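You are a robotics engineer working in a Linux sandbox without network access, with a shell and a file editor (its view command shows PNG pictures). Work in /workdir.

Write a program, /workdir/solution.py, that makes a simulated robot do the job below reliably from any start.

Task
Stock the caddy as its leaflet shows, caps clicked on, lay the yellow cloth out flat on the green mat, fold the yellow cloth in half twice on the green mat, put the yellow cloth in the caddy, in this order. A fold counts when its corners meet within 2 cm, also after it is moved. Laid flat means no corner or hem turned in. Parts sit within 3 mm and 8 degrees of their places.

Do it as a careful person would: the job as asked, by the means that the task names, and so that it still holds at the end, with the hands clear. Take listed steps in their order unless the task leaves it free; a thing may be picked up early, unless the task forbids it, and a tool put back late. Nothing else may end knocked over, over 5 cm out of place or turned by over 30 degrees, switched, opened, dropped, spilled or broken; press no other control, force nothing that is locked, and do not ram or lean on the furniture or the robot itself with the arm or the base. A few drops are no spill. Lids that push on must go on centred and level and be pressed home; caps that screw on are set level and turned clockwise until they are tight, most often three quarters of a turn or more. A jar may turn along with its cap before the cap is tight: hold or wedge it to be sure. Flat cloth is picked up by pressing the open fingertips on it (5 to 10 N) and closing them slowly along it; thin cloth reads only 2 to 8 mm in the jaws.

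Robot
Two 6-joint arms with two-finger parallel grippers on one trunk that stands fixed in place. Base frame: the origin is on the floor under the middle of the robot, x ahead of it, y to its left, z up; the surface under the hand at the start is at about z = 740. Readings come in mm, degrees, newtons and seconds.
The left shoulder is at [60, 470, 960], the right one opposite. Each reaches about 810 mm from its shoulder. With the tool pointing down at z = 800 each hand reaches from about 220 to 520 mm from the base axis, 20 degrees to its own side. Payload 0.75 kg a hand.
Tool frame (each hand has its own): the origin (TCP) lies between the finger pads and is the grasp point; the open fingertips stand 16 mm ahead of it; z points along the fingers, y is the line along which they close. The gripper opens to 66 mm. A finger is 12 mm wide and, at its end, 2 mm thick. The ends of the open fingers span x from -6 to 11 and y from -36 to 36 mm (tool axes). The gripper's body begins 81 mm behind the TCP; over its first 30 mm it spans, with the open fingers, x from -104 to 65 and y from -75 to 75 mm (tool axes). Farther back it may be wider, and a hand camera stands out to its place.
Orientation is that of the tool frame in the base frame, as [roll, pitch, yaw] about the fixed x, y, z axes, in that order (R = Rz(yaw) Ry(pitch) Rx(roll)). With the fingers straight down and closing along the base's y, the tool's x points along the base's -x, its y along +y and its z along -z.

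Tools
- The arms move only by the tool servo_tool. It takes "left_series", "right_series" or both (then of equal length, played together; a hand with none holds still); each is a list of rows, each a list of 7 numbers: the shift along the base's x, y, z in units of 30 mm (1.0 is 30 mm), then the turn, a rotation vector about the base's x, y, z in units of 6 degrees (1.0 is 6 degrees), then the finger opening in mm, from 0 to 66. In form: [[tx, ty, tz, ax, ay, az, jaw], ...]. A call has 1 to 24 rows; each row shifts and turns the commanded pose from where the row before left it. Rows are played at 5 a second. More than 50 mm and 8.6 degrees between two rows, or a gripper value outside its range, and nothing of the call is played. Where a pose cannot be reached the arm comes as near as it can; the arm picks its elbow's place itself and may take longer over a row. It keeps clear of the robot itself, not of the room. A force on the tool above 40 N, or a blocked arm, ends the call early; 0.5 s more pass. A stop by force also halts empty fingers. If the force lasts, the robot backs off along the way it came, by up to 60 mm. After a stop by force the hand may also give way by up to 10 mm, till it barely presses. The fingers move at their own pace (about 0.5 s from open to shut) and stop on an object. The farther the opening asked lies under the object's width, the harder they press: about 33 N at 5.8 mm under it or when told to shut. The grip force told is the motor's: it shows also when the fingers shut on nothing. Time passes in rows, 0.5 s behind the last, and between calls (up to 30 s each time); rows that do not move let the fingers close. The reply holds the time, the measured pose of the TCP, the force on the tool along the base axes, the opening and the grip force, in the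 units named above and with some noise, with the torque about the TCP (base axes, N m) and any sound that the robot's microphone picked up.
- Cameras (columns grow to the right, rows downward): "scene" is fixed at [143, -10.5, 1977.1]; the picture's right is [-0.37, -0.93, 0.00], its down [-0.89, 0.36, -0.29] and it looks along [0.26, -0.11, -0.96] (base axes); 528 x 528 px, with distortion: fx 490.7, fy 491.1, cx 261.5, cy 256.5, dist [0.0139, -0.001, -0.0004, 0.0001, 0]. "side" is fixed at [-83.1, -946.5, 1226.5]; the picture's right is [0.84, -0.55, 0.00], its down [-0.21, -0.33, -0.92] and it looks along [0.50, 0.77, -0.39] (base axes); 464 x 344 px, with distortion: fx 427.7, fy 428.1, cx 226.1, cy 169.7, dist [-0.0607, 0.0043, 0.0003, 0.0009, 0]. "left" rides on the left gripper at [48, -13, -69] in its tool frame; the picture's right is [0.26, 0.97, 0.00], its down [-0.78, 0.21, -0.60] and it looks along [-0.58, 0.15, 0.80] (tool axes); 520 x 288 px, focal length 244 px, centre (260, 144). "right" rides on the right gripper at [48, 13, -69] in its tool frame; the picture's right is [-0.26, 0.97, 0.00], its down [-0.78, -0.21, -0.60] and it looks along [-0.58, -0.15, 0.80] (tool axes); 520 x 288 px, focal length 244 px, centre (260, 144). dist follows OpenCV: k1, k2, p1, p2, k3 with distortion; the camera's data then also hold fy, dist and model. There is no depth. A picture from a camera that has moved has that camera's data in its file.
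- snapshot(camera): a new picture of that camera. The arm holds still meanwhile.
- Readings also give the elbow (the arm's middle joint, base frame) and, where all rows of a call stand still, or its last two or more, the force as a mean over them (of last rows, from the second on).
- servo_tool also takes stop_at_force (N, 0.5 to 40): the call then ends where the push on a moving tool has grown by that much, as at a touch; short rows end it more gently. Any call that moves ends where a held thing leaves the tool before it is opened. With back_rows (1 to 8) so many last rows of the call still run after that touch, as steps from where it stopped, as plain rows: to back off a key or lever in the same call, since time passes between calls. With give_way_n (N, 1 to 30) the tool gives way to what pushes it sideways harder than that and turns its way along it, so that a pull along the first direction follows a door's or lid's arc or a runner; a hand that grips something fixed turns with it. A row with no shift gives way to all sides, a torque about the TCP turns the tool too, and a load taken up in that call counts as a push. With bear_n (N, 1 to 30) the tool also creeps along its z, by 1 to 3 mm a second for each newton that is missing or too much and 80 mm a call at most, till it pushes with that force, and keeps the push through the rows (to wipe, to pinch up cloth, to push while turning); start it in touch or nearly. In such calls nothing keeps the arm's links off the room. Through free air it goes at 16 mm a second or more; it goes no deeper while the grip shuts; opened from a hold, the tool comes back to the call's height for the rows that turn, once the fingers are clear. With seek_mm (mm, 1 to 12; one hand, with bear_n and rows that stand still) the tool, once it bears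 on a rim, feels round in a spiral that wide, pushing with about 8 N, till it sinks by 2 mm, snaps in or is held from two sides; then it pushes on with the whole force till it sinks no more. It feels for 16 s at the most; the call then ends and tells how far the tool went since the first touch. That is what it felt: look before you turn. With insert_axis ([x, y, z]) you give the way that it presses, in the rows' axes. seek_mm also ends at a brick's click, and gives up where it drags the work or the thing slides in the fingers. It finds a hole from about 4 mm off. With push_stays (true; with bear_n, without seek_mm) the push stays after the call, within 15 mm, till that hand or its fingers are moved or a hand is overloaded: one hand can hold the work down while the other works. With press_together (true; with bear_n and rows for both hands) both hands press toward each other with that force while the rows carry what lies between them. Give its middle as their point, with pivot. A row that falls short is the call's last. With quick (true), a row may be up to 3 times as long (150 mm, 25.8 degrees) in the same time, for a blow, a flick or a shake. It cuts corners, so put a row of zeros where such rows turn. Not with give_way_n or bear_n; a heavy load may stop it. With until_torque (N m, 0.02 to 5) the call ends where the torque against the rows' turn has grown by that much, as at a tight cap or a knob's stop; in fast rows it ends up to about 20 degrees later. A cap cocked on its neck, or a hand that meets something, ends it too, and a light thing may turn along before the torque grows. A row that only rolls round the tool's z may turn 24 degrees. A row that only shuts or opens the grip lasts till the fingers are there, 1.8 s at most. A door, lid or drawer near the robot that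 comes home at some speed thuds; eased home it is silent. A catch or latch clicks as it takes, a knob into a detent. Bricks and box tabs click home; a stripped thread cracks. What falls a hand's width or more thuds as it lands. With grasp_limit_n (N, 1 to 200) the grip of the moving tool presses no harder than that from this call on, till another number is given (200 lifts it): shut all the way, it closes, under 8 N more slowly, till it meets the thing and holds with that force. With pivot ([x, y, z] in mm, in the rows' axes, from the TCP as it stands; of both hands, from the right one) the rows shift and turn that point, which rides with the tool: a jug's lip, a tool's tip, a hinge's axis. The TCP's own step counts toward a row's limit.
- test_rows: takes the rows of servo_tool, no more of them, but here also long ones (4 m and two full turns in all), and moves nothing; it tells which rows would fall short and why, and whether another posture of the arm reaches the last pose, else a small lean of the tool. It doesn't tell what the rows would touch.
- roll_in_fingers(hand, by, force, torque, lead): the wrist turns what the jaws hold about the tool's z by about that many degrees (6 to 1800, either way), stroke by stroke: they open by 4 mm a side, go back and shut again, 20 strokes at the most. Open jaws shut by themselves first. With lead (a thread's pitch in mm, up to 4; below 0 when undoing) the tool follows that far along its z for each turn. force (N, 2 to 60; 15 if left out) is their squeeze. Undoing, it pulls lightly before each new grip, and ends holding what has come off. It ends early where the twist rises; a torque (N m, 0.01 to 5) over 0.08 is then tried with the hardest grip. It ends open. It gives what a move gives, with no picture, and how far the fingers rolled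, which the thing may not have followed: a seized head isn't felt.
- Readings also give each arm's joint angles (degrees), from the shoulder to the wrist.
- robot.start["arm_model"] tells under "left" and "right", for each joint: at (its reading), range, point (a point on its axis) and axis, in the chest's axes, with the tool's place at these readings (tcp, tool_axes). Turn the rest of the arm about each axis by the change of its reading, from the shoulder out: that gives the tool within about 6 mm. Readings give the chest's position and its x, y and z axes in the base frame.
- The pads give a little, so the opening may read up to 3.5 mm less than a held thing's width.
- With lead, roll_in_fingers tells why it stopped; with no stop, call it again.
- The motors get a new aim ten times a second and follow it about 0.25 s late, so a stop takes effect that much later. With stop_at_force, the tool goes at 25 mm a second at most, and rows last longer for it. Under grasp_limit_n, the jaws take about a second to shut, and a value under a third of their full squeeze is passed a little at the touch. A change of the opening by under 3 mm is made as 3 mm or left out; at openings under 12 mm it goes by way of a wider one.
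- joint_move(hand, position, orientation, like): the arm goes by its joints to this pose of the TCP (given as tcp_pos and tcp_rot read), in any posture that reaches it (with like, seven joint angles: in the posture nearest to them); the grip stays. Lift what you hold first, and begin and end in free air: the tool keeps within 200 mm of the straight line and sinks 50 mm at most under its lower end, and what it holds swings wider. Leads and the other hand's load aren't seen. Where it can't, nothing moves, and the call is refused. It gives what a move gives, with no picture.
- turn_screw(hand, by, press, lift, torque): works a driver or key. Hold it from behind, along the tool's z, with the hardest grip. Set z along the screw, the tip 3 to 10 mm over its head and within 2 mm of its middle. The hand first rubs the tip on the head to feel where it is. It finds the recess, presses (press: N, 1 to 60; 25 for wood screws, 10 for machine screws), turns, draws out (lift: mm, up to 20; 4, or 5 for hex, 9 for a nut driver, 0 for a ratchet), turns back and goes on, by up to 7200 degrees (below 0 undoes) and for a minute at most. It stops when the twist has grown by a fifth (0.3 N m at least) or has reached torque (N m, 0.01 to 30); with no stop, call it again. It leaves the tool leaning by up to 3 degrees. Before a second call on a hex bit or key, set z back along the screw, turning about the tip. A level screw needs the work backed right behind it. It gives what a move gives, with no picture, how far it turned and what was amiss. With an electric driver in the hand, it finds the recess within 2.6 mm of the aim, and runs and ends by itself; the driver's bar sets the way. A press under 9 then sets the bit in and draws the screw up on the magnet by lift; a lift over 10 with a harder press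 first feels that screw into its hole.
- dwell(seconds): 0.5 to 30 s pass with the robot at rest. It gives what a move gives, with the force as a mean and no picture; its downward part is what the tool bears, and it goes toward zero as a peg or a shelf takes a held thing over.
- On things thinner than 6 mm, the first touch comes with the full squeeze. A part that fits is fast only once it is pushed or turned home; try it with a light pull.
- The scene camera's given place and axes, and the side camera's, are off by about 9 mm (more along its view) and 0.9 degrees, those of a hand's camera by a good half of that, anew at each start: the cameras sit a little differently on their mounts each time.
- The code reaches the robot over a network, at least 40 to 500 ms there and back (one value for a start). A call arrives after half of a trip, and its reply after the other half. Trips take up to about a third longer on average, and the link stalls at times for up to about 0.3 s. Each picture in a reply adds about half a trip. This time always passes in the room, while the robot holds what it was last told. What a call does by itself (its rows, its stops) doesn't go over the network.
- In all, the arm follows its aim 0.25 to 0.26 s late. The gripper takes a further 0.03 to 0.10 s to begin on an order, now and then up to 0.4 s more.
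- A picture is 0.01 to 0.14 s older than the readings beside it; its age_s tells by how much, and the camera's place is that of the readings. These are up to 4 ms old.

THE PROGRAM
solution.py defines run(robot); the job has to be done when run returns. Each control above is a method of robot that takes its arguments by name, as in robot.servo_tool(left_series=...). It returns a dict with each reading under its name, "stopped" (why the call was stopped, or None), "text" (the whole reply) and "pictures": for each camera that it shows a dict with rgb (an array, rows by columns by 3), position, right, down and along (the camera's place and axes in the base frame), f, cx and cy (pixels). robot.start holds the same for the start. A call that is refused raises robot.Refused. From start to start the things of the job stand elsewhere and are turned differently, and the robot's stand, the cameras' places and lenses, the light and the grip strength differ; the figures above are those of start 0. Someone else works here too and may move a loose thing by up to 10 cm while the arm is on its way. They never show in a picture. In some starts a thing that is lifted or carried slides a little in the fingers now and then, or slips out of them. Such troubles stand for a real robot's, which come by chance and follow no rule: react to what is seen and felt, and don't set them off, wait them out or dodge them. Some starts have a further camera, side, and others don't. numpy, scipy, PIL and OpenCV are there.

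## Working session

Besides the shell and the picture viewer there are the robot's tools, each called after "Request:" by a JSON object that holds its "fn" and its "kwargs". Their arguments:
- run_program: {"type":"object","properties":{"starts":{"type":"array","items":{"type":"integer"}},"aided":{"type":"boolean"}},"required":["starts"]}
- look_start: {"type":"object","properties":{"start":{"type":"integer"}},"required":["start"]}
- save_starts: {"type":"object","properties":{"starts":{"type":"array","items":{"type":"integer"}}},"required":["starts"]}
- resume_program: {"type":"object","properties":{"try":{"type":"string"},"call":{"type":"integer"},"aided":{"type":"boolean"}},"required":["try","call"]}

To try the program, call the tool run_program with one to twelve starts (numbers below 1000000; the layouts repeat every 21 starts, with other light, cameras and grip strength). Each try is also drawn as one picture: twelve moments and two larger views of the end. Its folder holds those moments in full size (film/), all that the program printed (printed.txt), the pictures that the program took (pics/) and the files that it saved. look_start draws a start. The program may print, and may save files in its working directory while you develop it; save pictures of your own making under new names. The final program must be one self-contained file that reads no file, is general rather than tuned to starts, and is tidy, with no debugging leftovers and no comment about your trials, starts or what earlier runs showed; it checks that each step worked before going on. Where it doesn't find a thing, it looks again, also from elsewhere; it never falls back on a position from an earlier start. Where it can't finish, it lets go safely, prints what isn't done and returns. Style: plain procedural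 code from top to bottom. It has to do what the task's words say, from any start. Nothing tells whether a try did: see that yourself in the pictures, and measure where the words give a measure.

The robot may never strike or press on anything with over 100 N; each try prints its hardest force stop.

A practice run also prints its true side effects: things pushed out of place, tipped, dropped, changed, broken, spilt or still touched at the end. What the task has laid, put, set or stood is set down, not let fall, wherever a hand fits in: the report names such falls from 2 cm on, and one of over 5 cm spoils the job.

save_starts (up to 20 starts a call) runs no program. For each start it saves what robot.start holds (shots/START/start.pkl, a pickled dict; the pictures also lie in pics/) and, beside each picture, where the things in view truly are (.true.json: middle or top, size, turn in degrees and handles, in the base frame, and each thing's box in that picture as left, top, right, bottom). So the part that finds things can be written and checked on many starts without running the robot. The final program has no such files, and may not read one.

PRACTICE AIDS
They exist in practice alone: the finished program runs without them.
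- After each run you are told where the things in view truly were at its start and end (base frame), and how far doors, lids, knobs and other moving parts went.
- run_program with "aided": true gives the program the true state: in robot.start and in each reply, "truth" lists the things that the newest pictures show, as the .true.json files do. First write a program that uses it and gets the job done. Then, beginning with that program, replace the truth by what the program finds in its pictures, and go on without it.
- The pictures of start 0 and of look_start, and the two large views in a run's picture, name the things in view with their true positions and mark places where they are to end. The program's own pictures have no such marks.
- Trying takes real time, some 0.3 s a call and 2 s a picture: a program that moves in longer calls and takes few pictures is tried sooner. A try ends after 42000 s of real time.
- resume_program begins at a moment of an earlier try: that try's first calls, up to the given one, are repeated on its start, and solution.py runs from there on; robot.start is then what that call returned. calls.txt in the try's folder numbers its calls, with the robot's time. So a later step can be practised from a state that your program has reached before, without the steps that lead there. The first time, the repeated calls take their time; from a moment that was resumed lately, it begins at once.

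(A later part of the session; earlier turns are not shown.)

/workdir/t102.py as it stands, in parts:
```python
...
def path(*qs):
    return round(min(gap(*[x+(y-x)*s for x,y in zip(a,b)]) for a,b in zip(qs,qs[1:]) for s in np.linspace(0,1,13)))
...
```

```bash
cd /workdir && cat mont.py; cat runs/066_start112/pics/320_right.json 2>/dev/null || cat runs/066_start112/pics/323_right.json; cat runs/066_start112/pics/320_scene.json; cat src/fold.py
```

```text
import pickle,cv2,numpy as np,json
for a in range(0,20,4):
    ims=[]
    for s in range(a,a+4):
        d=pickle.load(open(f'shots/{s}/start.pkl','rb'))
        im=d['pictures']['scene']['rgb'][:,:,::-1].copy()
        im=cv2.resize(im,None,fx=1.5,fy=1.5,interpolation=cv2.INTER_CUBIC)
        cv2.putText(im,str(s),(10,30),0,1,(0,0,255),2)
        ims.append(im)
    cv2.imwrite(f'v/m{a}.jpg',np.vstack([np.hstack(ims[:2]),np.hstack(ims[2:])]))
for s in range(20):
    t=json.load(open(f'shots/{s}/pics/000_scene.true.json'))
    d=pickle.load(open(f'shots/{s}/start.pkl','rb'))
    print('--',s,list(d['pictures']),d['pictures']['scene']['position'],d['pictures']['scene']['rgb'].shape,d['left_tcp_pos'],d['right_tcp_pos'], d['chest position'])
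    for th in t['things']:
        if any(k in th['name'] for k in ['spray','swab','brush','puffer','cloth','mat','caddy']):
            print('   ',th['name'],[int(x) for x in th.get('centre',th.get('top'))],th.get('size',''),th.get('yaw',''),th.get('lies_open',''))
{"position": [339.4, -228.7, 1143.2], "right": [-0.8959, 0.4432, 0.032], "down": [0.3755, 0.7166, 0.5878], "along": [0.2375, 0.5386, -0.8084], "f": 244.3, "cx": 260.0, "cy": 144.0, "age_s": 0.021}{"position": [-27.4, -69.5, 2287.0], "right": [0.0418, -0.9991, 0.0], "down": [-0.9634, -0.0403, -0.2649], "along": [0.2647, 0.0111, -0.9643], "f": 719.7, "cx": 261.5, "cy": 256.5, "fy": 720.2, "dist": [0.0139, -0.001, -0.0004, 0.0001, 0], "model": "radial", "age_s": 0.051}
# ---------------------------------------------------------------- spreading the cloth

PATIENCE = 3300.0  # seconds after which nothing is begun anew


def elapsed():
    return S["reading"]["time"] - S["robot"].start["time"]


def leeway():
    """How many mm more of a flaw are put up with as the time runs out."""
    return np.interp(elapsed() / PATIENCE, (0.3, 0.88, 1), (0, 2.5, 16))


def top_grips(hand, depth, tip, margin):
    """Pinches near a tip with both fingers well on the cloth, which take its top layer: cost, azimuth and pose of each."""
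    places, grips = tip + grid(*[np.arange(-99, 100, 3)] * 2, 0), []
    for azimuth in radial(hand, tip) + np.arange(-120, 121, 15):
        ends = [side * PINCH_OPENING / 2 * towards(azimuth + 90) for side in (-1, 1)]
        costs = np.linalg.norm(places - tip, axis=1) + sum(4 * np.maximum(0, margin - depth(places + end)) for end in ends)
        for lean in range(0, 41, 10):
            pose = tip_pose(places[costs.argmin()], azimuth, lean)
            grips.append((effort(hand, pose) + lean / 4 + (costs.min() - 45) / 3, azimuth, pose))
    return [grip for grip in grips if grip[0] < 100]


def tip_costs(outline):
    """The outline's tips: index, cost, and how nearly each lies at a place that was held last (0 to 1)."""
    return [(i, cost + 25 * (outline[i, 0] < S["front"] + 6),
             max((ramp(np.linalg.norm((outline[i] - place)[:2]), 105, 75) for place in S["held"]), default=0))
            for i, cost in tips_of(outline)]


def likely_hems(outline, area):
    """Pairs of tips, the likeliest ends of a hem first: cost and both indices.

    On a cloth that is nearly open, a short side is a hem with a fold across it, and holding that would keep the fold."""
    tips, pairs, per_mm_short = tip_costs(outline), [], 0.15 + 0.65 * ramp(area, 0.62, 0.72)
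    for a, cost_a, stale_a in tips:
        for b, cost_b, stale_b in tips:
            line = outline[b] - outline[a]
            length = np.linalg.norm(line)
            if 165 < length < SIDE + 18:
                off = np.cross(np.roll(outline, -a, 0)[:(b - a) % len(outline)] - outline[a], line)[:, 2] / length
                unlike_hem = min(0.7 * off.max() - 0.15 * off.min(), 60) + per_mm_short * abs(SIDE - length)
                (least, corner), (most, _) = sorted([(cost_a, a), (cost_b, b)])
                halving = unit(outline[corner - 20] + outline[(corner + 20) % len(outline)] - 2 * outline[corner])
                diagonal = ramp(abs(halving @ line) / length, 0.88, 0.96) * ramp(least, 35, 20)
                pairs.append((unlike_hem + 1.4 * least + 0.6 * most + 40 * diagonal
                              + 60 * stale_a * stale_b + 14 * (stale_a + stale_b), a, b))
    return sorted(pairs)


def best_pair(chart, margin):
    """Poses for both hands at the likeliest ends of a hem that they can reach, or None."""
    outline, depth, known, lowest, best = outline_of(chart), depth_map(chart), {}, 260, None
    for cost, *ends in likely_hems(outline, area_of(chart))[:10]:
        for left, right in (ends, ends[::-1]):
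            along = unit(outline[right] - outline[left])
            if cost < lowest and along[1] < 0.35:
                options = []
                for (hand, side), i in zip(LEFTWARD.items(), (left, right)):
                    if (hand, i) not in known:
                        known[hand, i] = top_grips(hand, depth, outline[i], margin)
                    options.append([(grip_cost + abs(wrap(azimuth - heading(side * along))) / 6, pose)
                                    for grip_cost, azimuth, pose in known[hand, i]])
                choices = [(cost + 0.4 * (a[0] + b[0]), {"left": a[1], "right": b[1]}) for a in options[0] for b in options[1]]
                lowest, best = next((choice for choice in sorted(choices, key=lambda choice: choice[0])
                                     if choice[0] < lowest and keep_apart(choice[1])), (lowest, best))
    dbg("  hem", round(lowest), best is not None)
    return best


def best_tip(chart):
    """The pose for the one hand that best takes a tip of the cloth."""
    outline, depth = outline_of(chart), depth_map(chart)
    options = [(cost + 30 * stale + 0.7 * grip_cost + 60 * (hand == "right"), {hand: pose})
               for i, cost, stale in tip_costs(outline) for hand in HANDS
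               for grip_cost, _, pose in top_grips(hand, depth, outline[i], 18)]
    if not options:
        raise Stuck("the cloth lies out of reach")
    return min(options, key=lambda option: option[0])[1]


def take_tips(poses):
    """Pinches the cloth at these poses, once more with a hand that has missed it. True if all hold it."""
    if not touch_down(poses, 6):
        return False
    close_on_cloth(poses)
    for hand, pose in poses.items():
        if not holds(hand):
            let_go([hand], PINCH_OPENING + 8, 5)
            pinch({hand: pose}, 8)
    return all(holds(hand) for hand in poses)


def trail_out(hand):
    """Lifts the cloth by the tip that one hand holds and trails it out on the mat beside the caddy. True if it did."""
    tip, R = tip_of(hand), tool_pose(hand)[1]
    start = on_mat(112, max(165, -80 - S["caddy"][1]))
    if hand == "left":
        path = [place for place, _ in trail(start + 352 * towards(81), towards(81), 320)]
    else:
        path = [start + [60, 30, 220], start + [30, 90, 35]]
    poses = [carried(hand, place, tool_frame(radial(hand, place), 0)) for place in path]
    if not (go(hand, carried(hand, tip + 70 * UP, R), carried(hand, at(tip, TABLE + 220), R), *poses, step=32) and holds(hand)):
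        return False
    S["held"] = [tip_of(hand)]
    let_go([hand])
    return True


def laying_way(direction, half):
    """The stations that lay the cloth out along a direction, within reach and clear of the stocked caddy, or None.

    They end with a short step back, lest the strip of cloth beyond the pinches be dragged under."""
    for aside in int(max(281, 146 + half)) + np.arange(0, 40, 8):
        end = on_mat(305 if direction[0] > 0 else 80, aside)
        path = [place for place, _ in trail(end, direction, 250)[:4]] + [
            end - back * direction + height * UP for back, height in ((45, 56), (0, 45), (10, 18), (14, 5))]
        way = [line_poses(place, 0, half) for place in path]
        p, R = way[-1]["right"]
        if R[2, 2] < -0.68 and clearance(GRIPPER @ R.T + p) > 11:
            return way
    return None


def undo_pinches(direction):
    """Opens the fingers while they press on the cloth and move on, which draws the pinched pleats flat again."""
    follow({hand: [shifted(tool_pose(hand), (TABLE + 2 - tip_of(hand)[2]) * UP)] for hand in HANDS})
    press(HANDS, 3)
    follow({hand: [shifted(tool_pose(hand), 36 * direction)] for hand in HANDS},
           step=10, jaws=dict.fromkeys(HANDS, PINCH_OPENING), rest=1, push=-3 * UP)
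    lift_off(HANDS)


def lay_out(middle, turn_over):
    """Lifts the cloth with both hands and lays it out, the held edge last. True if it was laid.

    Unless the cloth is turned over by this, the way that edge went is noted for smoothing it."""
    line, yaw, half = held_line()
    far, shift, stations = (line - middle) @ towards(yaw) > 0, on_mat(175, 285) - line, []
    for share in np.linspace(0, 1, 6):
        frames = {hand: blend(tool_pose(hand), (line, LEVEL_HOLD[hand]), share)[1] for hand in HANDS}
        stations.append(line_poses(line + share * shift + (60 + 270 * share**0.5) * UP, yaw * (1 - share), half, frames))
    if not carry(stations):
        return False
    stretch()
    half = held_line()[2]
    away = bool(far != turn_over and half < SIDE / 2 and laying_way(towards(0), half))
    direction, same_side_up = towards(0 if away else 180), away == far
    way = laying_way(direction, half)
    dbg("  lay", direction[0].round(), "same" if same_side_up else "over", "asked over" if turn_over else "")
    if not (way and carry(way if same_side_up else way[:-1], 26) and all(holds(hand) for hand in HANDS)):
        return False
    S["held"] = [tip_of(hand) for hand in HANDS]
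    if same_side_up:
        undo_pinches(direction)
        S["laid"] = direction
    else:
        let_go(HANDS)
    return True


def smooth(corners, direction):
    """Draws the cloth against a direction by the two corners on that side, which pulls out the hem opposite."""
    pair = sorted(sorted(corners, key=lambda corner: corner @ direction)[:2], key=lambda corner: -corner[1])
    across, strokes = unit(pair[0] - pair[1]), {}
    length = 55 if direction[0] < 0 else np.clip(corners[:, 0].min() - S["front"], 20, 55)
    for (hand, side), corner in zip(LEFTWARD.items(), pair):
        start = corner + 24 * direction - 22 * side * across
        strokes[hand] = start, start - length * direction + 10 * side * across
    slide(strokes)


def corner_tips(outline, corners):
    """The outline's points that stick out farthest towards the corners, and how far each falls short of the others."""
    tips = outline[np.argmax(outline @ (corners - corners.mean(0)).T, 0)]
    spans = np.linalg.norm(tips[:, None] - tips, axis=2).sum(1)
    return tips, np.maximum((np.median(spans) - spans) / 1.7, np.linalg.norm(corners - tips, axis=1))


def blunt_end(outline, corner, middle):
    """The outline's point nearest to where a corner should be, and the direction from there into the cloth."""
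    edge = outline[np.linalg.norm(outline - corner, axis=1).argmin()]
    return edge, unit(edge - corner + 10 * unit(middle - corner))


def rub_corner(outline, corner, middle):
    """Rubs a blunt corner inwards, which rolls out what is tucked under it, and then outwards."""
    edge, inward = blunt_end(outline, corner, middle)
    stroke = [edge + by * inward for by in (11, 2 * np.linalg.norm(edge - corner) + 28, 2)]
    dbg("  rub", corner.round(), np.linalg.norm(edge - corner).round(), edge.round())
    slide({min(HANDS, key=lambda hand: stance(hand, stroke, radial(hand, edge))): stroke}, 4)


def iron_corner(outline, corner, middle):
    """Brushes a curled corner outwards and presses it flat, with a fingertip on either side of its crease."""
    edge, inward = blunt_end(outline, corner, middle)
    gap = np.linalg.norm(edge - corner)
    crease = corner + max(gap, 12) * inward
    run_up, height = (2 * gap + 6, 5) if gap > 9 else (20, 10)
    (cost, lean), azimuth, hand = min(
        (np.add(stance(hand, [crease, crease + run_up * inward], heading(inward) + side + by), [abs(by) / 3, 0]).tolist(),
         heading(inward) + side + by, hand) for hand in HANDS for side in (-90, 90) for by in (0, -20, 20, -42, 42))
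    pose = tip_pose(crease, azimuth, lean)
    dbg("  iron", hand, round(cost), lean, round(azimuth), corner.round(), round(gap, 1))
    if cost < 110 and hover({hand: shifted(pose, run_up * inward)}, 9):
        if (go(hand, *[shifted(pose, run_up * inward + z * UP) for z in (30, height)], step=26)
                and go(hand, shifted(pose, 3.5 * UP), shifted(pose, UP), step=8)):
            press([hand], 8)
        lift_off([hand])
        swing({hand: PARKED[hand]}, OPEN)


def lift_and_lay(views, middle, chart, one_handed, turn_over):
    """Takes the cloth by a hem, or else by one tip, and lays it down more open, keeping off the places held last."""
    poses = not one_handed and best_pair(chart, 12 if area_of(chart) > 0.56 else 16) or best_tip(chart)
    dbg("  grips", [(h, (p + R @ FINGERTIP).round()[:2], round(heading(np.cross(R[:, 1], UP)))) for h, (p, R) in poses.items()])
    swing({hand: PARKED[hand] for hand in HANDS if hand not in poses})
    S["laid"] = None
    if not hover(poses, PINCH_OPENING):
        S["held"] += [pose[0] for pose in poses.values()]
    elif has_moved(views, middle, poses):
        S["held"] = []
    elif not take_tips(poses):
        S["held"] += [pose[0] for hand, pose in poses.items() if not holds(hand)]
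        let_go(poses)
    elif not (lay_out(middle, turn_over) if len(poses) == 2 else trail_out(*poses)):
        dbg("fold: dropped", [reading(h, "gripper_width") for h in HANDS])
        set_down(poses)
        S["held"] = []


def out_of_square(corners):
    return abs(np.linalg.norm(corners[0] - corners[2]) - np.linalg.norm(corners[1] - corners[3]))


def over_caddy(place):
    return (np.abs(to_caddy(place)[:2]) < CADDY_HIGH[:2] + 10).all()


def take_out_of_caddy(middle, attempt):
    """Pinches the cloth where it lies in the caddy, at another place with each attempt, and puts it back on the mat."""
    place = to_caddy(middle) + 60 * towards(90 + 137 * attempt)
    place = from_caddy(TRAY_MIDDLE + np.clip(place - TRAY_MIDDLE, -45, 45) * [1, 1, 0]) + 8 * UP
    poses = {"right": tip_pose(place, S["caddy"][2], 10)}
    swing({"left": PARKED["left"]})
    if hover(poses, OPEN) and pinch(poses, 10):
        go("right", shifted(tool_pose("right"), 230 * UP))
        trail_out("right")
    set_down(poses)
    S["held"] = []


def spread_cloth():
    """Lays the cloth out flat. Returns its corners, with the views that show them.

    The cloth keeps its creases. A corner that is creased under comes open only once the cloth lies the other way up."""
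    S["laid"], done, misses, near_misses = None, [], 0, 0
    for attempt in range(300):
        views, middle = find_cloth()
        chart = cloth_chart(views, middle, FLAT)
        area, outline = area_of(chart), outline_of(chart)
        corners, flaw = rectangle_of(outline)
        tips, gaps = corner_tips(outline, corners)
        strokes, ironed, gap = done.count("smooth"), done.count("iron"), gaps.max()
        shortfall, allowance = SIDE - sides_of(corners).min(), max(leeway(), np.interp(near_misses, (0, 10, 40), (0, 1, 2)))
        slack = allowance + 2 * bool(ironed)
        report("see %d" % attempt); dbg("  area", round(area, 2), "flaw", round(flaw, 1), sides_of(corners).round(), sides_of(tips).min().round(), gaps.round())
        placed = np.abs(middle - on_mat(185, 300)).max() < 75 and to_caddy(corners)[:, 1].min() > CADDY_HIGH[1] + 8
        square = placed and shortfall < 9 + slack and out_of_square(corners) < 20 + allowance
        sharp = max(flaw, gap) < 7.5 + allowance
        flat = square and sharp and sides_of(tips).min() > SIDE - 11 - slack
        if flat and ironed:
            print(f"The cloth lies flat, with its corners within {gap:.0f} mm of a square's.")
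            return corners, views
        if elapsed() > 1.05 * PATIENCE:
            break
        near_misses += area > 0.94
        spread_out = area > 0.9 and shortfall < 12 and (strokes or S["laid"] is None or flat)
        can_smooth = S["laid"] is not None and shortfall < 80 and gap < 45 and area > (0.7, 0.88, 0.88, 2)[strokes]
        if spread_out and gap > 11 and done.count("rub") < 2 + (gap > 22) and not ironed:
            rub_corner(outline, corners[gaps.argmax()], middle)
            done.append("rub")
        elif spread_out and gap < 24 and ironed < 1 + (gap < 11 and not (sharp and can_smooth)):
            for i in np.flatnonzero((gaps > 5.5) | (np.arange(4) == np.argmax(corners @ towards(135)))):
                iron_corner(outline, corners[i], middle)
            done.append("iron")
        elif can_smooth and (sharp or not (square and ironed)):
            smooth(np.where(gaps[:, None] > 24, tips, corners), S["laid"] * (-1)**strokes)
            done.append("smooth")
        elif over_caddy(middle):
            take_out_of_caddy(middle, attempt)
        else:
            misses = 0 if area > 0.58 else misses + 1
            chart = chart if area > 0.78 else cloth_chart(views, middle, HEAPED)
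            one_handed = area < 0.4 and not S["held"] or misses % 7 == 6
            lift_and_lay(views, middle, chart, one_handed, "rub" in done and gap > 11)
            done = []
    raise Stuck("the cloth could not be laid out flat")


# ---------------------------------------------------------------- folding the cloth and putting it away

END_OPENING, SCOOP_OPENING = 56.0, 36.0


def side_of(corners, azimuth):
    """The middle of the side that faces an azimuth, and the direction from there into the cloth."""
    middles = (corners + np.roll(corners, -1, 0)) / 2
    i = np.argmax(middles @ towards(azimuth))
    return middles[i], unit(middles[i - 2] - middles[i])


def into_caddy(view):
    """The view with the caddy's walls left out, and with its pale floor standing in for the mat."""
    feet = from_caddy(np.array([[-1, -1, 0], [1, -1, 0], [1, 1, 0], [-1, 1, 0]]) * (CADDY_HIGH - 2))
    walls = [np.vstack([ends, ends + CADDY_HIGH[2] * UP]) for ends in np.stack([feet, np.roll(feet, 1, 0)], 1)]
    return dict(blanked(view, walls, 2), maps={"mat": colour_map(view, "pale")})


def overshoot(corners):
    """How far the second fold, if it has just been made, has carried the upper corners past the lower ones."""
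    if "lower corner" not in S:
        return 0
    corner, along = S.pop("lower corner")
    return (corner - corners[np.linalg.norm(corners - corner, axis=1).argmin()]) @ along


def top_layer_lag(corners):
    """Looks closely at the pad's loose corners. Returns how far the top one lies within the layers under it.

    The top layer is the plain surface that ends at the pad's outline or at the shadow under its own hem."""
    i, steps = np.argmax(corners @ towards(45)), np.arange(-55, 20.0)
    corner, axes = corners[i] + 12 * UP, [unit(corners[i] - corners[i - k]) for k in (1, 3)]
    view = peer_at(corner - 18 * sum(axes), [0, -1, -2])
    pixels = project(view, corner + steps[:, None, None] * axes[0] + steps[:, None] * axes[1])
    cloth = sample(colour_map(view, "cloth"), pixels) > 0.4
    shade = np.log(ndimage.gaussian_filter(sample(view["rgb"][..., :2].mean(2), pixels), 0.8) + 5)
    plain = ndimage.binary_opening(cloth & (ndimage.grey_closing(shade, 9) - shade < 0.06), np.ones((9, 9)))
    if not plain.any():
        return np.inf
    top, all_layers = np.argwhere(largest_patch(plain)), np.argwhere(cloth)
    tip = top[top.sum(1).argmax()]
    dbg("  lag", all_layers[(all_layers > tip - 25).all(1)].max(0) - tip)
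    return np.linalg.norm(all_layers[(all_layers > tip - 25).all(1)].max(0) - tip)


def see_folded(folds):
    """Looks at the cloth. Returns its corners and the views if it lies folded so many times with its edges flush."""
    views, middle = find_cloth()
    height = 2 + 4 * folds
    if over_caddy(middle):
        views, height = [into_caddy(view) for view in views], height + TRAY_MIDDLE[2]
    corners, flaw = rectangle_of(outline_of(cloth_chart(views, middle, (height,))))
    sides = np.sort(sides_of(corners)) - SIDE / np.array([2, 2, folds, folds])
    if folds == 1:
        excess = flaw - 7.8, -8 - sides.min(), sides[1] - 9, sides[3] - 14
    else:
        excess = flaw - 14, -13 - sides.min(), sides.max() - 16, overshoot(corners) - 14.5
    report("FOLD%d" % folds); dbg("  area", 0, "flaw", round(flaw, 1), sides_of(corners).round(), corners[:, :2].round().tolist(), np.round(excess))
    flush = max(excess) < leeway()
    print(f"Fold {folds} {'lies flush' if flush else 'is askew'}; its edges are straight within {flaw:.0f} mm.")
    return (corners, views) if flush else None


def ready(poses, opening, corners, views):
    """Brings these hands over their poses. True if they have got there and the cloth still lies where it was seen."""
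    swing({hand: PARKED[hand] for hand in HANDS if hand not in poses})
    return hover(poses, opening) and not has_moved(views, corners.mean(0), poses)


def fold_first(corners, views):
    """Pinches the middles of both side hems, so that the halves hang together, and lays them down. True if laid."""
    poses = {}
    for hand, side in LEFTWARD.items():
        edge, inward = side_of(corners, 90 * side)
        place = edge + 14 * inward + 0.7 * towards(0)
        poses[hand] = tip_pose(place, heading(inward), stance(hand, [place], heading(inward), GRIPPER)[1])
    if not ready(poses, PINCH_OPENING, corners, views):
        return False
    if not pinch(poses):
        let_go(HANDS)
        return False
    line, yaw, half = held_line()
    end = at([S["front"] + 48, max(0.4 * S["front"] + 16, S["caddy"][1] + 290)], TABLE)
    way = [line_poses(place, 0, half + 1, {hand: turn([0, -tilt, 0]) @ LEVEL_HOLD[hand] for hand in HANDS})
           for place, tilt in trail(end, towards(180), 125, 20, 70)]
    level = {hand: turn(yaw * UP) @ LEVEL_HOLD[hand] for hand in HANDS}
    laid = (carry([line_poses(line + height * UP, yaw, half + 1, level) for height in (80, 165)] + way[:1], 24)
            and carry(way[1:], 20) and all(holds(hand) for hand in HANDS))
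    shots()
    if laid:
        S["held"] = [tip_of(hand) for hand in HANDS]
        let_go(HANDS)
    else:
        set_down(HANDS)
    return laid


def end_grip(end, along):
    """For the left hand's pinch across the middle of the strip's end: its cost, its lean and its pose.

    The inner finger stands on the cloth, and a slight tilt brings the outer one down on the mat."""
    across = np.cross(along, UP)
    place = end + 18 * along + 6 * across
    cost, lean = min((lean + effort("left", tip_pose(place, heading(across), lean)), lean) for lean in range(0, 36, 5))
    p, R = tip_pose(place + 2 * UP, heading(across), lean)
    return cost, lean, pose_with(FINGERTIP, p + R @ FINGERTIP, turn(4.5 * across) @ R)


def take_end(pose, along):
    """Pins both layers with the inner finger and sweeps their hems up against it with the outer one. True if they are held."""
    if touch_down({"left": pose}, 2):
        shift_with_fingers("left", 20 * along - UP, np.arange(SHUT, END_OPENING - 3, 4)[::-1], grasp_limit_n=200)
        still(["left"], [SHUT] * 2)
        dbg("pinch", [("left", tip_of("left"), reading("left", "gripper_width"))])
    if not holds("left"):
        let_go(["left"])
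    return holds("left")


def fold_second(corners, views):
    """Takes the strip's right end by both hems and turns it over onto the left end. True if turned."""
    (end, along), far = side_of(corners, -90), side_of(corners, 90)[0]
    across = np.cross(along, UP)
    cost, lean, pose = end_grip(end, along)
    if cost > 150 or not ready({"left": pose}, END_OPENING, corners, views) or not take_end(pose, along):
        return False
    start = at(tip_of("left"), TABLE)
    goal = far - 27 * along + ((start - end) @ across + 4) * across
    report("pinched"); dbg("  lean", lean, "tip", (start - end).round(1), "end", end.round(), "far", far.round())
    # Too much lean would bring the tilted hand in line with the forearm, where the wrist cannot follow.
    arc = [carried("left", start + share * (goal - start) + height * UP,
                   turn(-tilt * across) @ turn(max(0, lean - 8) * min(1, 3 * share) * along) @ pose[1])
           for share, height, tilt in ((0.08, 40, 10), (0.28, 72, 25), (0.5, 80, 40), (0.72, 66, 50), (0.9, 38, 50),
                                       (1, 20, 50))]
    bared = np.array([end + a * along + b * across for a in range(10, 46, 5) for b in range(-55, 56, 10)])
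    both = go("left", *arc[:3], step=18) and holds("left") and shows_cloth(bared) < 0.15
    report("mid"); dbg("  left behind", shows_cloth(bared))
    if not (both and go("left", *arc[3:], step=18) and go("left", arc[-1]) and holds("left")):
        dbg("fold: back")
        go("left", *arc[2::-1], shifted(pose, 14 * UP), step=18)
        let_go(["left"])
        return False
    shots(); report("over"); dbg("  tip", tip_of("left"), tip_of("left") - goal)
    shift_with_fingers("left", -20 * tool_pose("left")[1][:, 1], (11, 21, 31, 41))
    go("left", shifted(tool_pose("left"), 55 * along), step=12)
    lift_off(["left"])
    shots(); report("open")
    S["lower corner"], S["held"] = (max(corners, key=lambda corner: corner @ (across - along)), along), []
    return True


def tilted(azimuth, tilt):
    """Fingers one above the other, tilted from straight down towards an azimuth, with the motor to the right of it."""
    return turn(tilt * towards(azimuth - 90)) @ tool_frame(azimuth - 90, 0)


def scoop(corners, views):
    """Slips the right hand's lower finger just under the folded edge and takes all four layers. True if it holds them."""
    edge, inward = side_of(corners, -90)
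    lower = FINGERTIP + [0, -SCOOP_OPENING / 2, 0]
    S["askew"] = min(range(0, -33, -8), key=lambda by: -by / 3 + effort(
        "right", pose_with(lower, edge + 12 * inward, tilted(heading(inward) + by, 50))))
    R = tilted(heading(inward) + S["askew"], 50)
    poses = {"right": pose_with(lower, edge - 10 * inward, R)}
    p = poses["right"][0]
    dbg("  scoop", S["askew"], strain("right", shifted(poses["right"], 20 * inward)), wrist_span("right", poses["right"]), clearance(GRIPPER @ R.T + p))
    if clearance(GRIPPER @ R.T + p) < 4 or not ready(poses, SCOOP_OPENING, corners, views):
        return False
    for bite in (6.5, 11) if touch_down(poses, 3) else ():
        for _ in range(2):
            p, R = tool_pose("right")
            go("right", (p + (edge + bite * inward - p - R @ lower) * [1, 1, 0], R), step=8, push=-0.5 * UP)
        dbg("  scooped", tool_pose("right")[0] + tool_pose("right")[1] @ lower - edge)
        if close_on_cloth(poses) and reading("right", "gripper_width") > 3.1:
            return True
        still(poses, np.linspace(12, SCOOP_OPENING, 4))
    let_go(poses)
    return False


def draw_into_caddy(views):
    """Trails the held pad over the caddy's wall and lays it on the floor inside. True if it was held to the end."""
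    caddy, score = search_caddy(views[0], S["caddy"], 120)
    dbg("  caddy", caddy - S["caddy"], round(score, 2))
    if score > 0.7 and np.linalg.norm((caddy - S["caddy"])[:2]) > 14:
        S["caddy"] = caddy
    tip, azimuth = tip_of("right"), S["caddy"][2] + 90
    stations = [(tip - 25 * towards(azimuth) + 20 * UP, 50)] + [
        (from_caddy(np.array([TRAY_MIDDLE[0], y, height])), tilt)
        for y, height, tilt in ((min(to_caddy(tip)[1] - 110, 150), 72, 48), (10, 72, 42), (-25, 58, 36), (-52, 38, 30),
                                (-64, 24, 30))]
    way = [carried("right", place, turn(-10 * towards(azimuth) * (i > 1)) @ tilted(azimuth + S["askew"], tilt))
           for i, (place, tilt) in enumerate(stations)]
    done = go("right", *way[:2], step=20) and go("right", *way[2:], step=16) and holds("right")
    shots(); report("laid"); dbg("  tip", to_caddy(tip_of("right")))
    if done:
        let_go(["right"], 24)
    else:
        set_down(["right"])
    return done


def lies_in_caddy(corners):
    return (np.abs(to_caddy(corners) - TRAY_MIDDLE)[:, :2] < TRAY_HALF + 5).all()


def put_in_caddy(corners, views):
    return lies_in_caddy(corners) or scoop(corners, views) and draw_into_caddy(views)


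def again_until(step, seen, look_again):
    """Tries a step on the cloth as it was seen, and while it fails, on the cloth as it is seen anew. True if it worked."""
    for _ in range(3):
        if not seen or step(*seen):
            return bool(seen)
        seen = look_again()
    return False


def lies_neatly_in_caddy():
    seen = see_folded(2)
    if not (seen and lies_in_caddy(seen[0])):
        return False
    lag = top_layer_lag(seen[0])
    print(f"The cloth lies in the caddy; its top corner is seen {lag:.0f} mm within its outline.")
    return lag < 21.5 + min(leeway(), 2)


def stow_cloth():
    """Lays the cloth flat, folds it twice and puts it in the caddy; begins anew if a fold turns out askew."""
    while not (again_until(fold_first, spread_cloth(), spread_cloth)
               and again_until(fold_second, see_folded(1), lambda: see_folded(1))
               and again_until(put_in_caddy, see_folded(2), lambda: see_folded(2))
               and lies_neatly_in_caddy()):
        if elapsed() > 0.93 * PATIENCE:
            raise Stuck("the cloth could not be folded with its corners meeting and put in the caddy")
        print("The cloth is laid out anew.")
```

```bash
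cd /workdir && cat > mg.py <<'EOF'
# montage of a run's own pictures: mg.py RUN first last [cams] [cols]
import sys,glob,cv2,numpy as np,os
run,a,b=sys.argv[1],int(sys.argv[2]),int(sys.argv[3]); cams=(sys.argv[4] if len(sys.argv)>4 else 'scene,left,right').split(','); cols=int(sys.argv[5]) if len(sys.argv)>5 else 4
fs=sorted([f for f in glob.glob(f'runs/{run}/pics/*.png') if a<=int(os.path.basename(f).split('_')[0])<=b and os.path.basename(f)[:-4].split('_')[1] in cams],key=lambda f:int(os.path.basename(f).split('_')[0]))
W=1600//cols; H=W if cams==['scene'] else W*288//520
ims=[]
for f in fs:
    im=cv2.imread(f); s=min(W/im.shape[1],H/im.shape[0]); im=cv2.resize(im,None,fx=s,fy=s,interpolation=cv2.INTER_AREA)
    c=np.zeros((H,W,3),np.uint8); c[:im.shape[0],:im.shape[1]]=im[:H,:W]; cv2.putText(c,os.path.basename(f)[:-4],(5,18),0,0.6,(0,0,255),2); ims.append(c)
while len(ims)%cols: ims.append(np.zeros((H,W,3),np.uint8))
cv2.imwrite('v/mg.png',np.vstack([np.hstack(ims[i:i+cols]) for i in range(0,len(ims),cols)])); print(len(fs))
EOF
python3 mg.py 066_start112 270 400 scene 4
```

```text
7
```

View /workdir/v/mg.png

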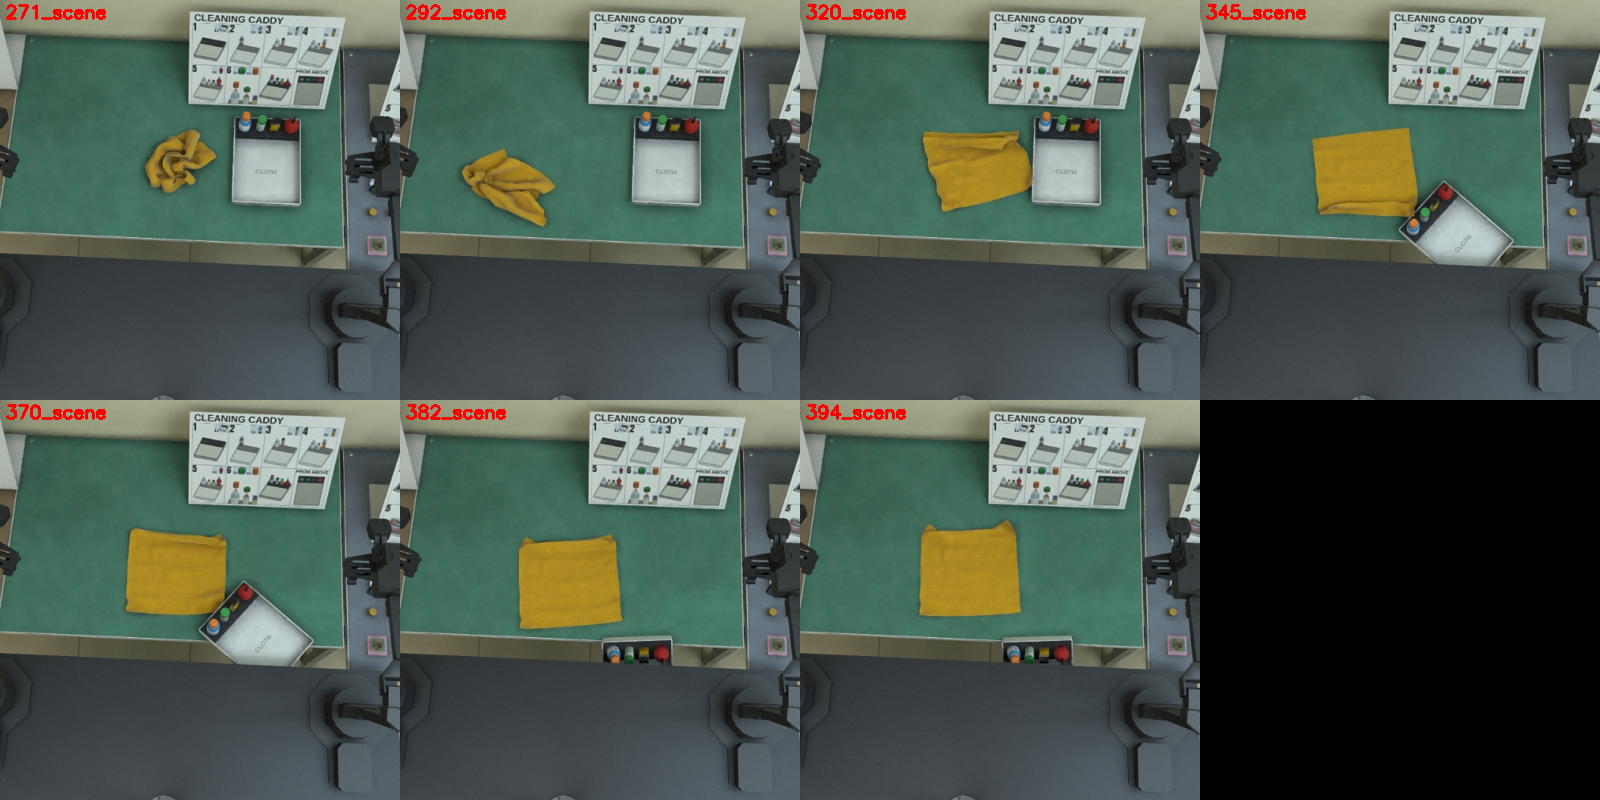

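```bash
cd /workdir && python3 mg.py 066_start112 320 352 left,right 3 && cp v/mg.png v/a.png && ls runs/066_start114/pics/*scene.png | wc -l && awk '$2>1280 && $2<1570 && $4=="snapshot"' runs/066_start114/calls.txt | tr '\n' ';'; ls runs/066_start114/pics | grep scene.png | sort -n | tr '\n' ' '
```

```text
8
64
844 1285.5 s snapshot;852 1296.8 s snapshot;855 1301.7 s snapshot;856 1301.8 s snapshot;859 1308.4 s snapshot;875 1334.3 s snapshot;878 1338.8 s snapshot;879 1338.9 s snapshot;883 1347.7 s snapshot;887 1353.0 s snapshot;890 1357.5 s snapshot;891 1357.6 s snapshot;911 1403.9 s snapshot;914 1408.3 s snapshot;915 1408.5 s snapshot;917 1409.6 s snapshot;918 1409.8 s snapshot;920 1414.0 s snapshot;921 1414.2 s snapshot;950 1481.7 s snapshot;953 1486.8 s snapshot;954 1487.0 s snapshot;957 1494.3 s snapshot;971 1521.6 s snapshot;974 1526.1 s snapshot;975 1526.3 s snapshot;977 1530.0 s snapshot;978 1530.2 s snapshot;997 1567.9 s snapshot;000_scene.png 001_scene.png 004_scene.png 044_scene.png 285_scene.png 311_scene.png 350_scene.png 379_scene.png 393_scene.png 407_scene.png 421_scene.png 434_scene.png 456_scene.png 471_scene.png 479_scene.png 486_scene.png 508_scene.png 534_scene.png 560_scene.png 574_scene.png 588_scene.png 602_scene.png 628_scene.png 642_scene.png 665_scene.png 689_scene.png 703_scene.png 717_scene.png 731_scene.png 750_scene.png 773_scene.png 798_scene.png 812_scene.png 826_scene.png 840_scene.png 853_scene.png 874_scene.png 889_scene.png 897_scene.png 920_scene.png 932_scene.png 956_scene.png 996_scene.png 1017_scene.png 1043_scene.png 1057_scene.png 1071_scene.png 1085_scene.png 1111_scene.png 1125_scene.png 1139_scene.png 1153_scene.png 1178_scene.png 1201_scene.png 1226_scene.png 1240_scene.png 1254_scene.png 1268_scene.png 1282_scene.png 1295_scene.png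 1316_scene.png 1331_scene.png 1339_scene.png 1362_scene.png 
```

View /workdir/v/a.png

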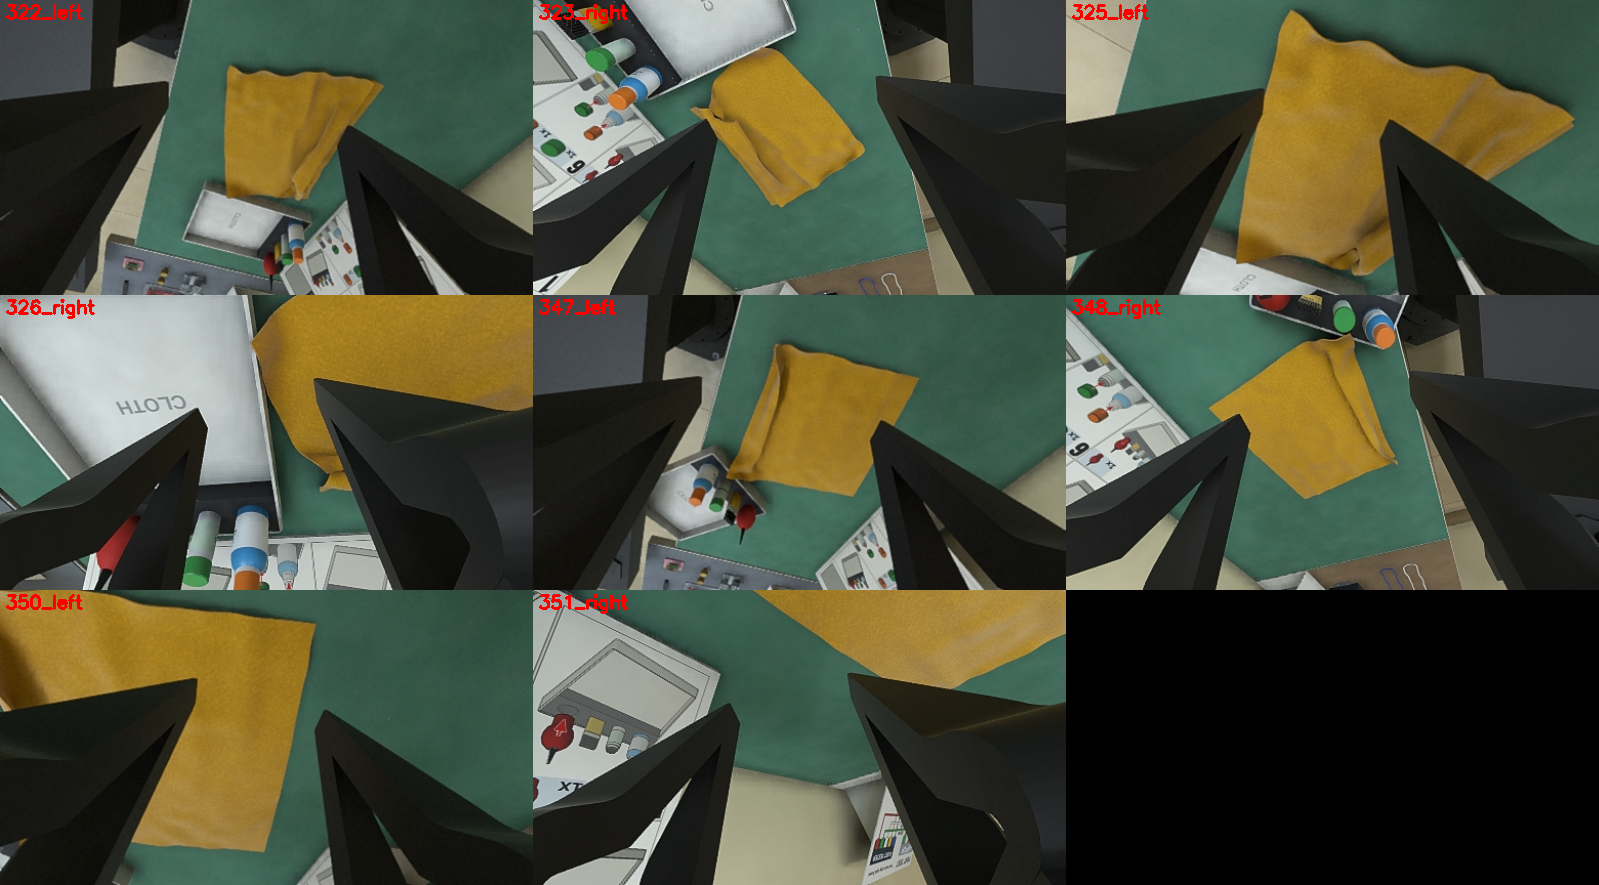

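```bash
cd /workdir && python3 mg.py 066_start114 850 1060 scene 4 && grep -n "def clearance" -A22 src/*.py && grep -n "def gripper_pieces" -A22 src/*.py && grep -n "^CADDY_HIGH\|^TRAY_\|^PARKED\|^SEATS\|^PROFILES" -A3 src/*.py && grep -n "def overview" -B32 -A14 src/*.py | cut -d- -f3-
```

```text
11
src/stock.py:39:def clearance(points, but=None):
src/stock.py-40-    """The least distance from these points to the caddy, its leaflet and the parts."""
src/stock.py-41-    local = to_caddy(points)
src/stock.py-42-    outside, inside = np.max(np.abs(local) - CADDY_HIGH, 1), np.min(TRAY_HALF - np.abs(local - TRAY_MIDDLE)[:, :2], 1)
src/stock.py-43-    gaps = [np.maximum(outside, inside), S["leaflet"] + 0.3 * local[:, 2] - points[:, 0]]
src/stock.py-44-    for name, foot in [*S["feet"].items(), *((name, seat_of(name)) for name in S["seated"])]:
src/stock.py-45-        if name not in (but, CLOSES.get(but)):
src/stock.py-46-            heights, radii, _ = zip(*PROFILES[name])
src/stock.py-47-            z = points[:, 2] - foot[2]
src/stock.py-48-            radius = BRUSH_HALF_WIDTH if name == "brush" else np.interp(z, heights, radii)
src/stock.py-49-            gaps.append(np.maximum(np.linalg.norm((points - foot)[:, :2], axis=1) - radius, z - heights[-1]))
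src/stock.py-50-    return np.min(gaps)
src/stock.py-51-
src/stock.py-52-
src/stock.py-53-def strain(hand, pose):
src/stock.py-54-    """How awkward a pose is for an arm: 0 when easy, over 100 when out of the question."""
src/stock.py-55-    q, span = joints_at(hand, pose), wrist_span(hand, pose)
src/stock.py-56-    return (200 * (not within_limits(hand, q) or span > 594) + max(0, span - 560) / 4 + max(0, 30 - abs(q[4]))
src/stock.py-57-            + max(0, abs(q[3]) - 40) / 4 + max(0, abs(q[5]) - 110) / 4)
src/stock.py-58-
src/stock.py-59-
src/stock.py-60-def would_reach(hand, poses):
src/stock.py-61-    last, rows = tool_pose(hand), []
src/stock.py:28:def gripper_pieces(opening):
src/stock.py-29-    """Points all over each finger and each block of the gripper's body, in the tool's frame."""
src/stock.py-30-    fingers = [np.array([[x, side * (opening / 2 + share * min(2 + 0.48 * d, 23)), TIP - d] for d in range(0, 85, 4)
src/stock.py-31-                         for x in np.linspace(max(-0.42 * d, -29), min(10 + 0.27 * d, 27), 3 + d // 10)
src/stock.py-32-                         for share in (0.1, 1)]) for side in (-1, 1)]
src/stock.py-33-    blocks = [(np.linspace(-32, 22, 5), np.linspace(-76, 76, 13), (-68, -97)),
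src/stock.py-34-              (np.linspace(35, 66, 3), np.linspace(-5, 28, 3), (-66, -90)),
src/stock.py-35-              (np.linspace(-106, -40, 5), np.linspace(-48, 48, 7), (-92, -135))]
src/stock.py-36-    return fingers + [np.vstack([grid(xs, ys, z) for z in zs]) for xs, ys, zs in blocks]
src/stock.py-37-
src/stock.py-38-
src/stock.py-39-def clearance(points, but=None):
src/stock.py-40-    """The least distance from these points to the caddy, its leaflet and the parts."""
src/stock.py-41-    local = to_caddy(points)
src/stock.py-42-    outside, inside = np.max(np.abs(local) - CADDY_HIGH, 1), np.min(TRAY_HALF - np.abs(local - TRAY_MIDDLE)[:, :2], 1)
src/stock.py-43-    gaps = [np.maximum(outside, inside), S["leaflet"] + 0.3 * local[:, 2] - points[:, 0]]
src/stock.py-44-    for name, foot in [*S["feet"].items(), *((name, seat_of(name)) for name in S["seated"])]:
src/stock.py-45-        if name not in (but, CLOSES.get(but)):
src/stock.py-46-            heights, radii, _ = zip(*PROFILES[name])
src/stock.py-47-            z = points[:, 2] - foot[2]
src/stock.py-48-            radius = BRUSH_HALF_WIDTH if name == "brush" else np.interp(z, heights, radii)
src/stock.py-49-            gaps.append(np.maximum(np.linalg.norm((points - foot)[:, :2], axis=1) - radius, z - heights[-1]))
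src/stock.py-50-    return np.min(gaps)
src/calib.py:34:TRAY_MIDDLE, TRAY_HALF = np.array([-29.0, 0, 4]), np.array([101.0, 97])
src/calib.py-35-MODEL_SPREAD = np.array([1.2, 0.8, 0.8, 2.5, 2.5, 2.5, 14, 5, 3, 0.4, 0.4, 0.4, 4, 4, 7])
src/calib.py-36-
src/calib.py-37-
--
src/parts.py:5:PROFILES = {
src/parts.py-6-    "bottle": [(0, 17, "blue"), (28, 17, "pale"), (68, 17, "blue"), (75, 16.5, "blue"), (82, 11, "pale"),
src/parts.py-7-               (86, 11, "pale"), (87, 9, "pale"), (96, 9, "pale"), (97, 6, "pale"), (106, 6, "pale")],
src/parts.py-8-    "tube": [(0, 12, "pale"), (72, 12, "pale"), (73, 11, "pale"), (76, 11, "pale"), (77, 8, "any"), (83, 8, "any")],
--
src/survey.py:4:PARKED = {"left": (np.array([375.0, 430, 1010]), tool_frame(-15, 0)),
src/survey.py-5-          "right": (np.array([375.0, -480, 1010]), tool_frame(0, 0))}
src/survey.py-6-# Views of the caddy: azimuth from the line from the shoulder, lean, distance, and the point looked at (caddy's x).
src/survey.py-7-CALIBRATION_VIEWS = {"right": [(-20, 0, 440, 0), (-55, 0, 400, 0), (-25, 15, 300, 80), (10, 20, 320, 70),

PARKED = {"left": (np.array([375.0, 430, 1010]), tool_frame(-15, 0)),
          "right": (np.array([375.0, -480, 1010]), tool_frame(0, 0))}
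# Views of the caddy: azimuth from the line from the shoulder, lean, distance, and the point looked at (caddy's x).
CALIBRATION_VIEWS = {"right": [(-20, 0, 440, 0), (-55, 0, 400, 0), (-25, 15, 300, 80), (10, 20, 320, 70),
                               (30, 0, 360, 20), (-5, -20, 380, 0)],
                     "left": [(0, 8, 450, 0), (-30, 15, 420, 0), (-8, 28, 390, 20), (9, 12, 420, 40)]}


def hidden_share(hand, pose, eye):
    """How much of the place of work an arm in this pose hides from an eye."""
    joints = [*chain(hand, joints_at(hand, pose))[1][1:4], pose[0]]
    arm = np.vstack([np.linspace(a, b, 8) for a, b in zip(joints, joints[1:])]) - eye
    places = np.vstack([grid(np.linspace(370, 660, 8), np.linspace(-400, -120, 8), TABLE),
                        grid(np.linspace(280, 600, 6), np.linspace(-110, 230, 6), TABLE)])
    rays = np.array([unit(place - eye) for place in places])
    return (np.linalg.norm(np.cross(arm[:, None], rays), axis=2).min(0) < 65).mean()


def plan_aside(eye):
    """Poses out of the scene camera's way for those arms that are in it when parked."""
    aside = {}
    for hand, side in LEFTWARD.items():
        poses = [(at(SHOULDER[hand] + radius * towards(side * by), z), tool_frame(side * by, 0))
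                 for by, radius, z in product((0, 35, 70), (315, 230), (1010, 1130))]
        shares = [hidden_share(hand, pose, eye) + 0.004 * i for i, pose in enumerate(poses)]
        if min(shares) < hidden_share(hand, PARKED[hand], eye) - 0.06:
            aside[hand] = poses[np.argmin(shares)]
    dbg("aside", aside)
    return aside


src/survey.py:35:def overview():
    """The scene camera's view with the arms out of its way. They end parked."""
    swing(PARKED, OPEN)
    swing(S["aside"])
    view = look("scene")
    swing({hand: PARKED[hand] for hand in S["aside"]})
    return view


def radial(hand, point):
    return heading(point[:2] - SHOULDER[hand][:2])


def viewpoint(hand, target, azimuth, lean, distance, lowest=905.0):
    """A reachable pose from which the hand's camera has `target` between the fingers."""
```

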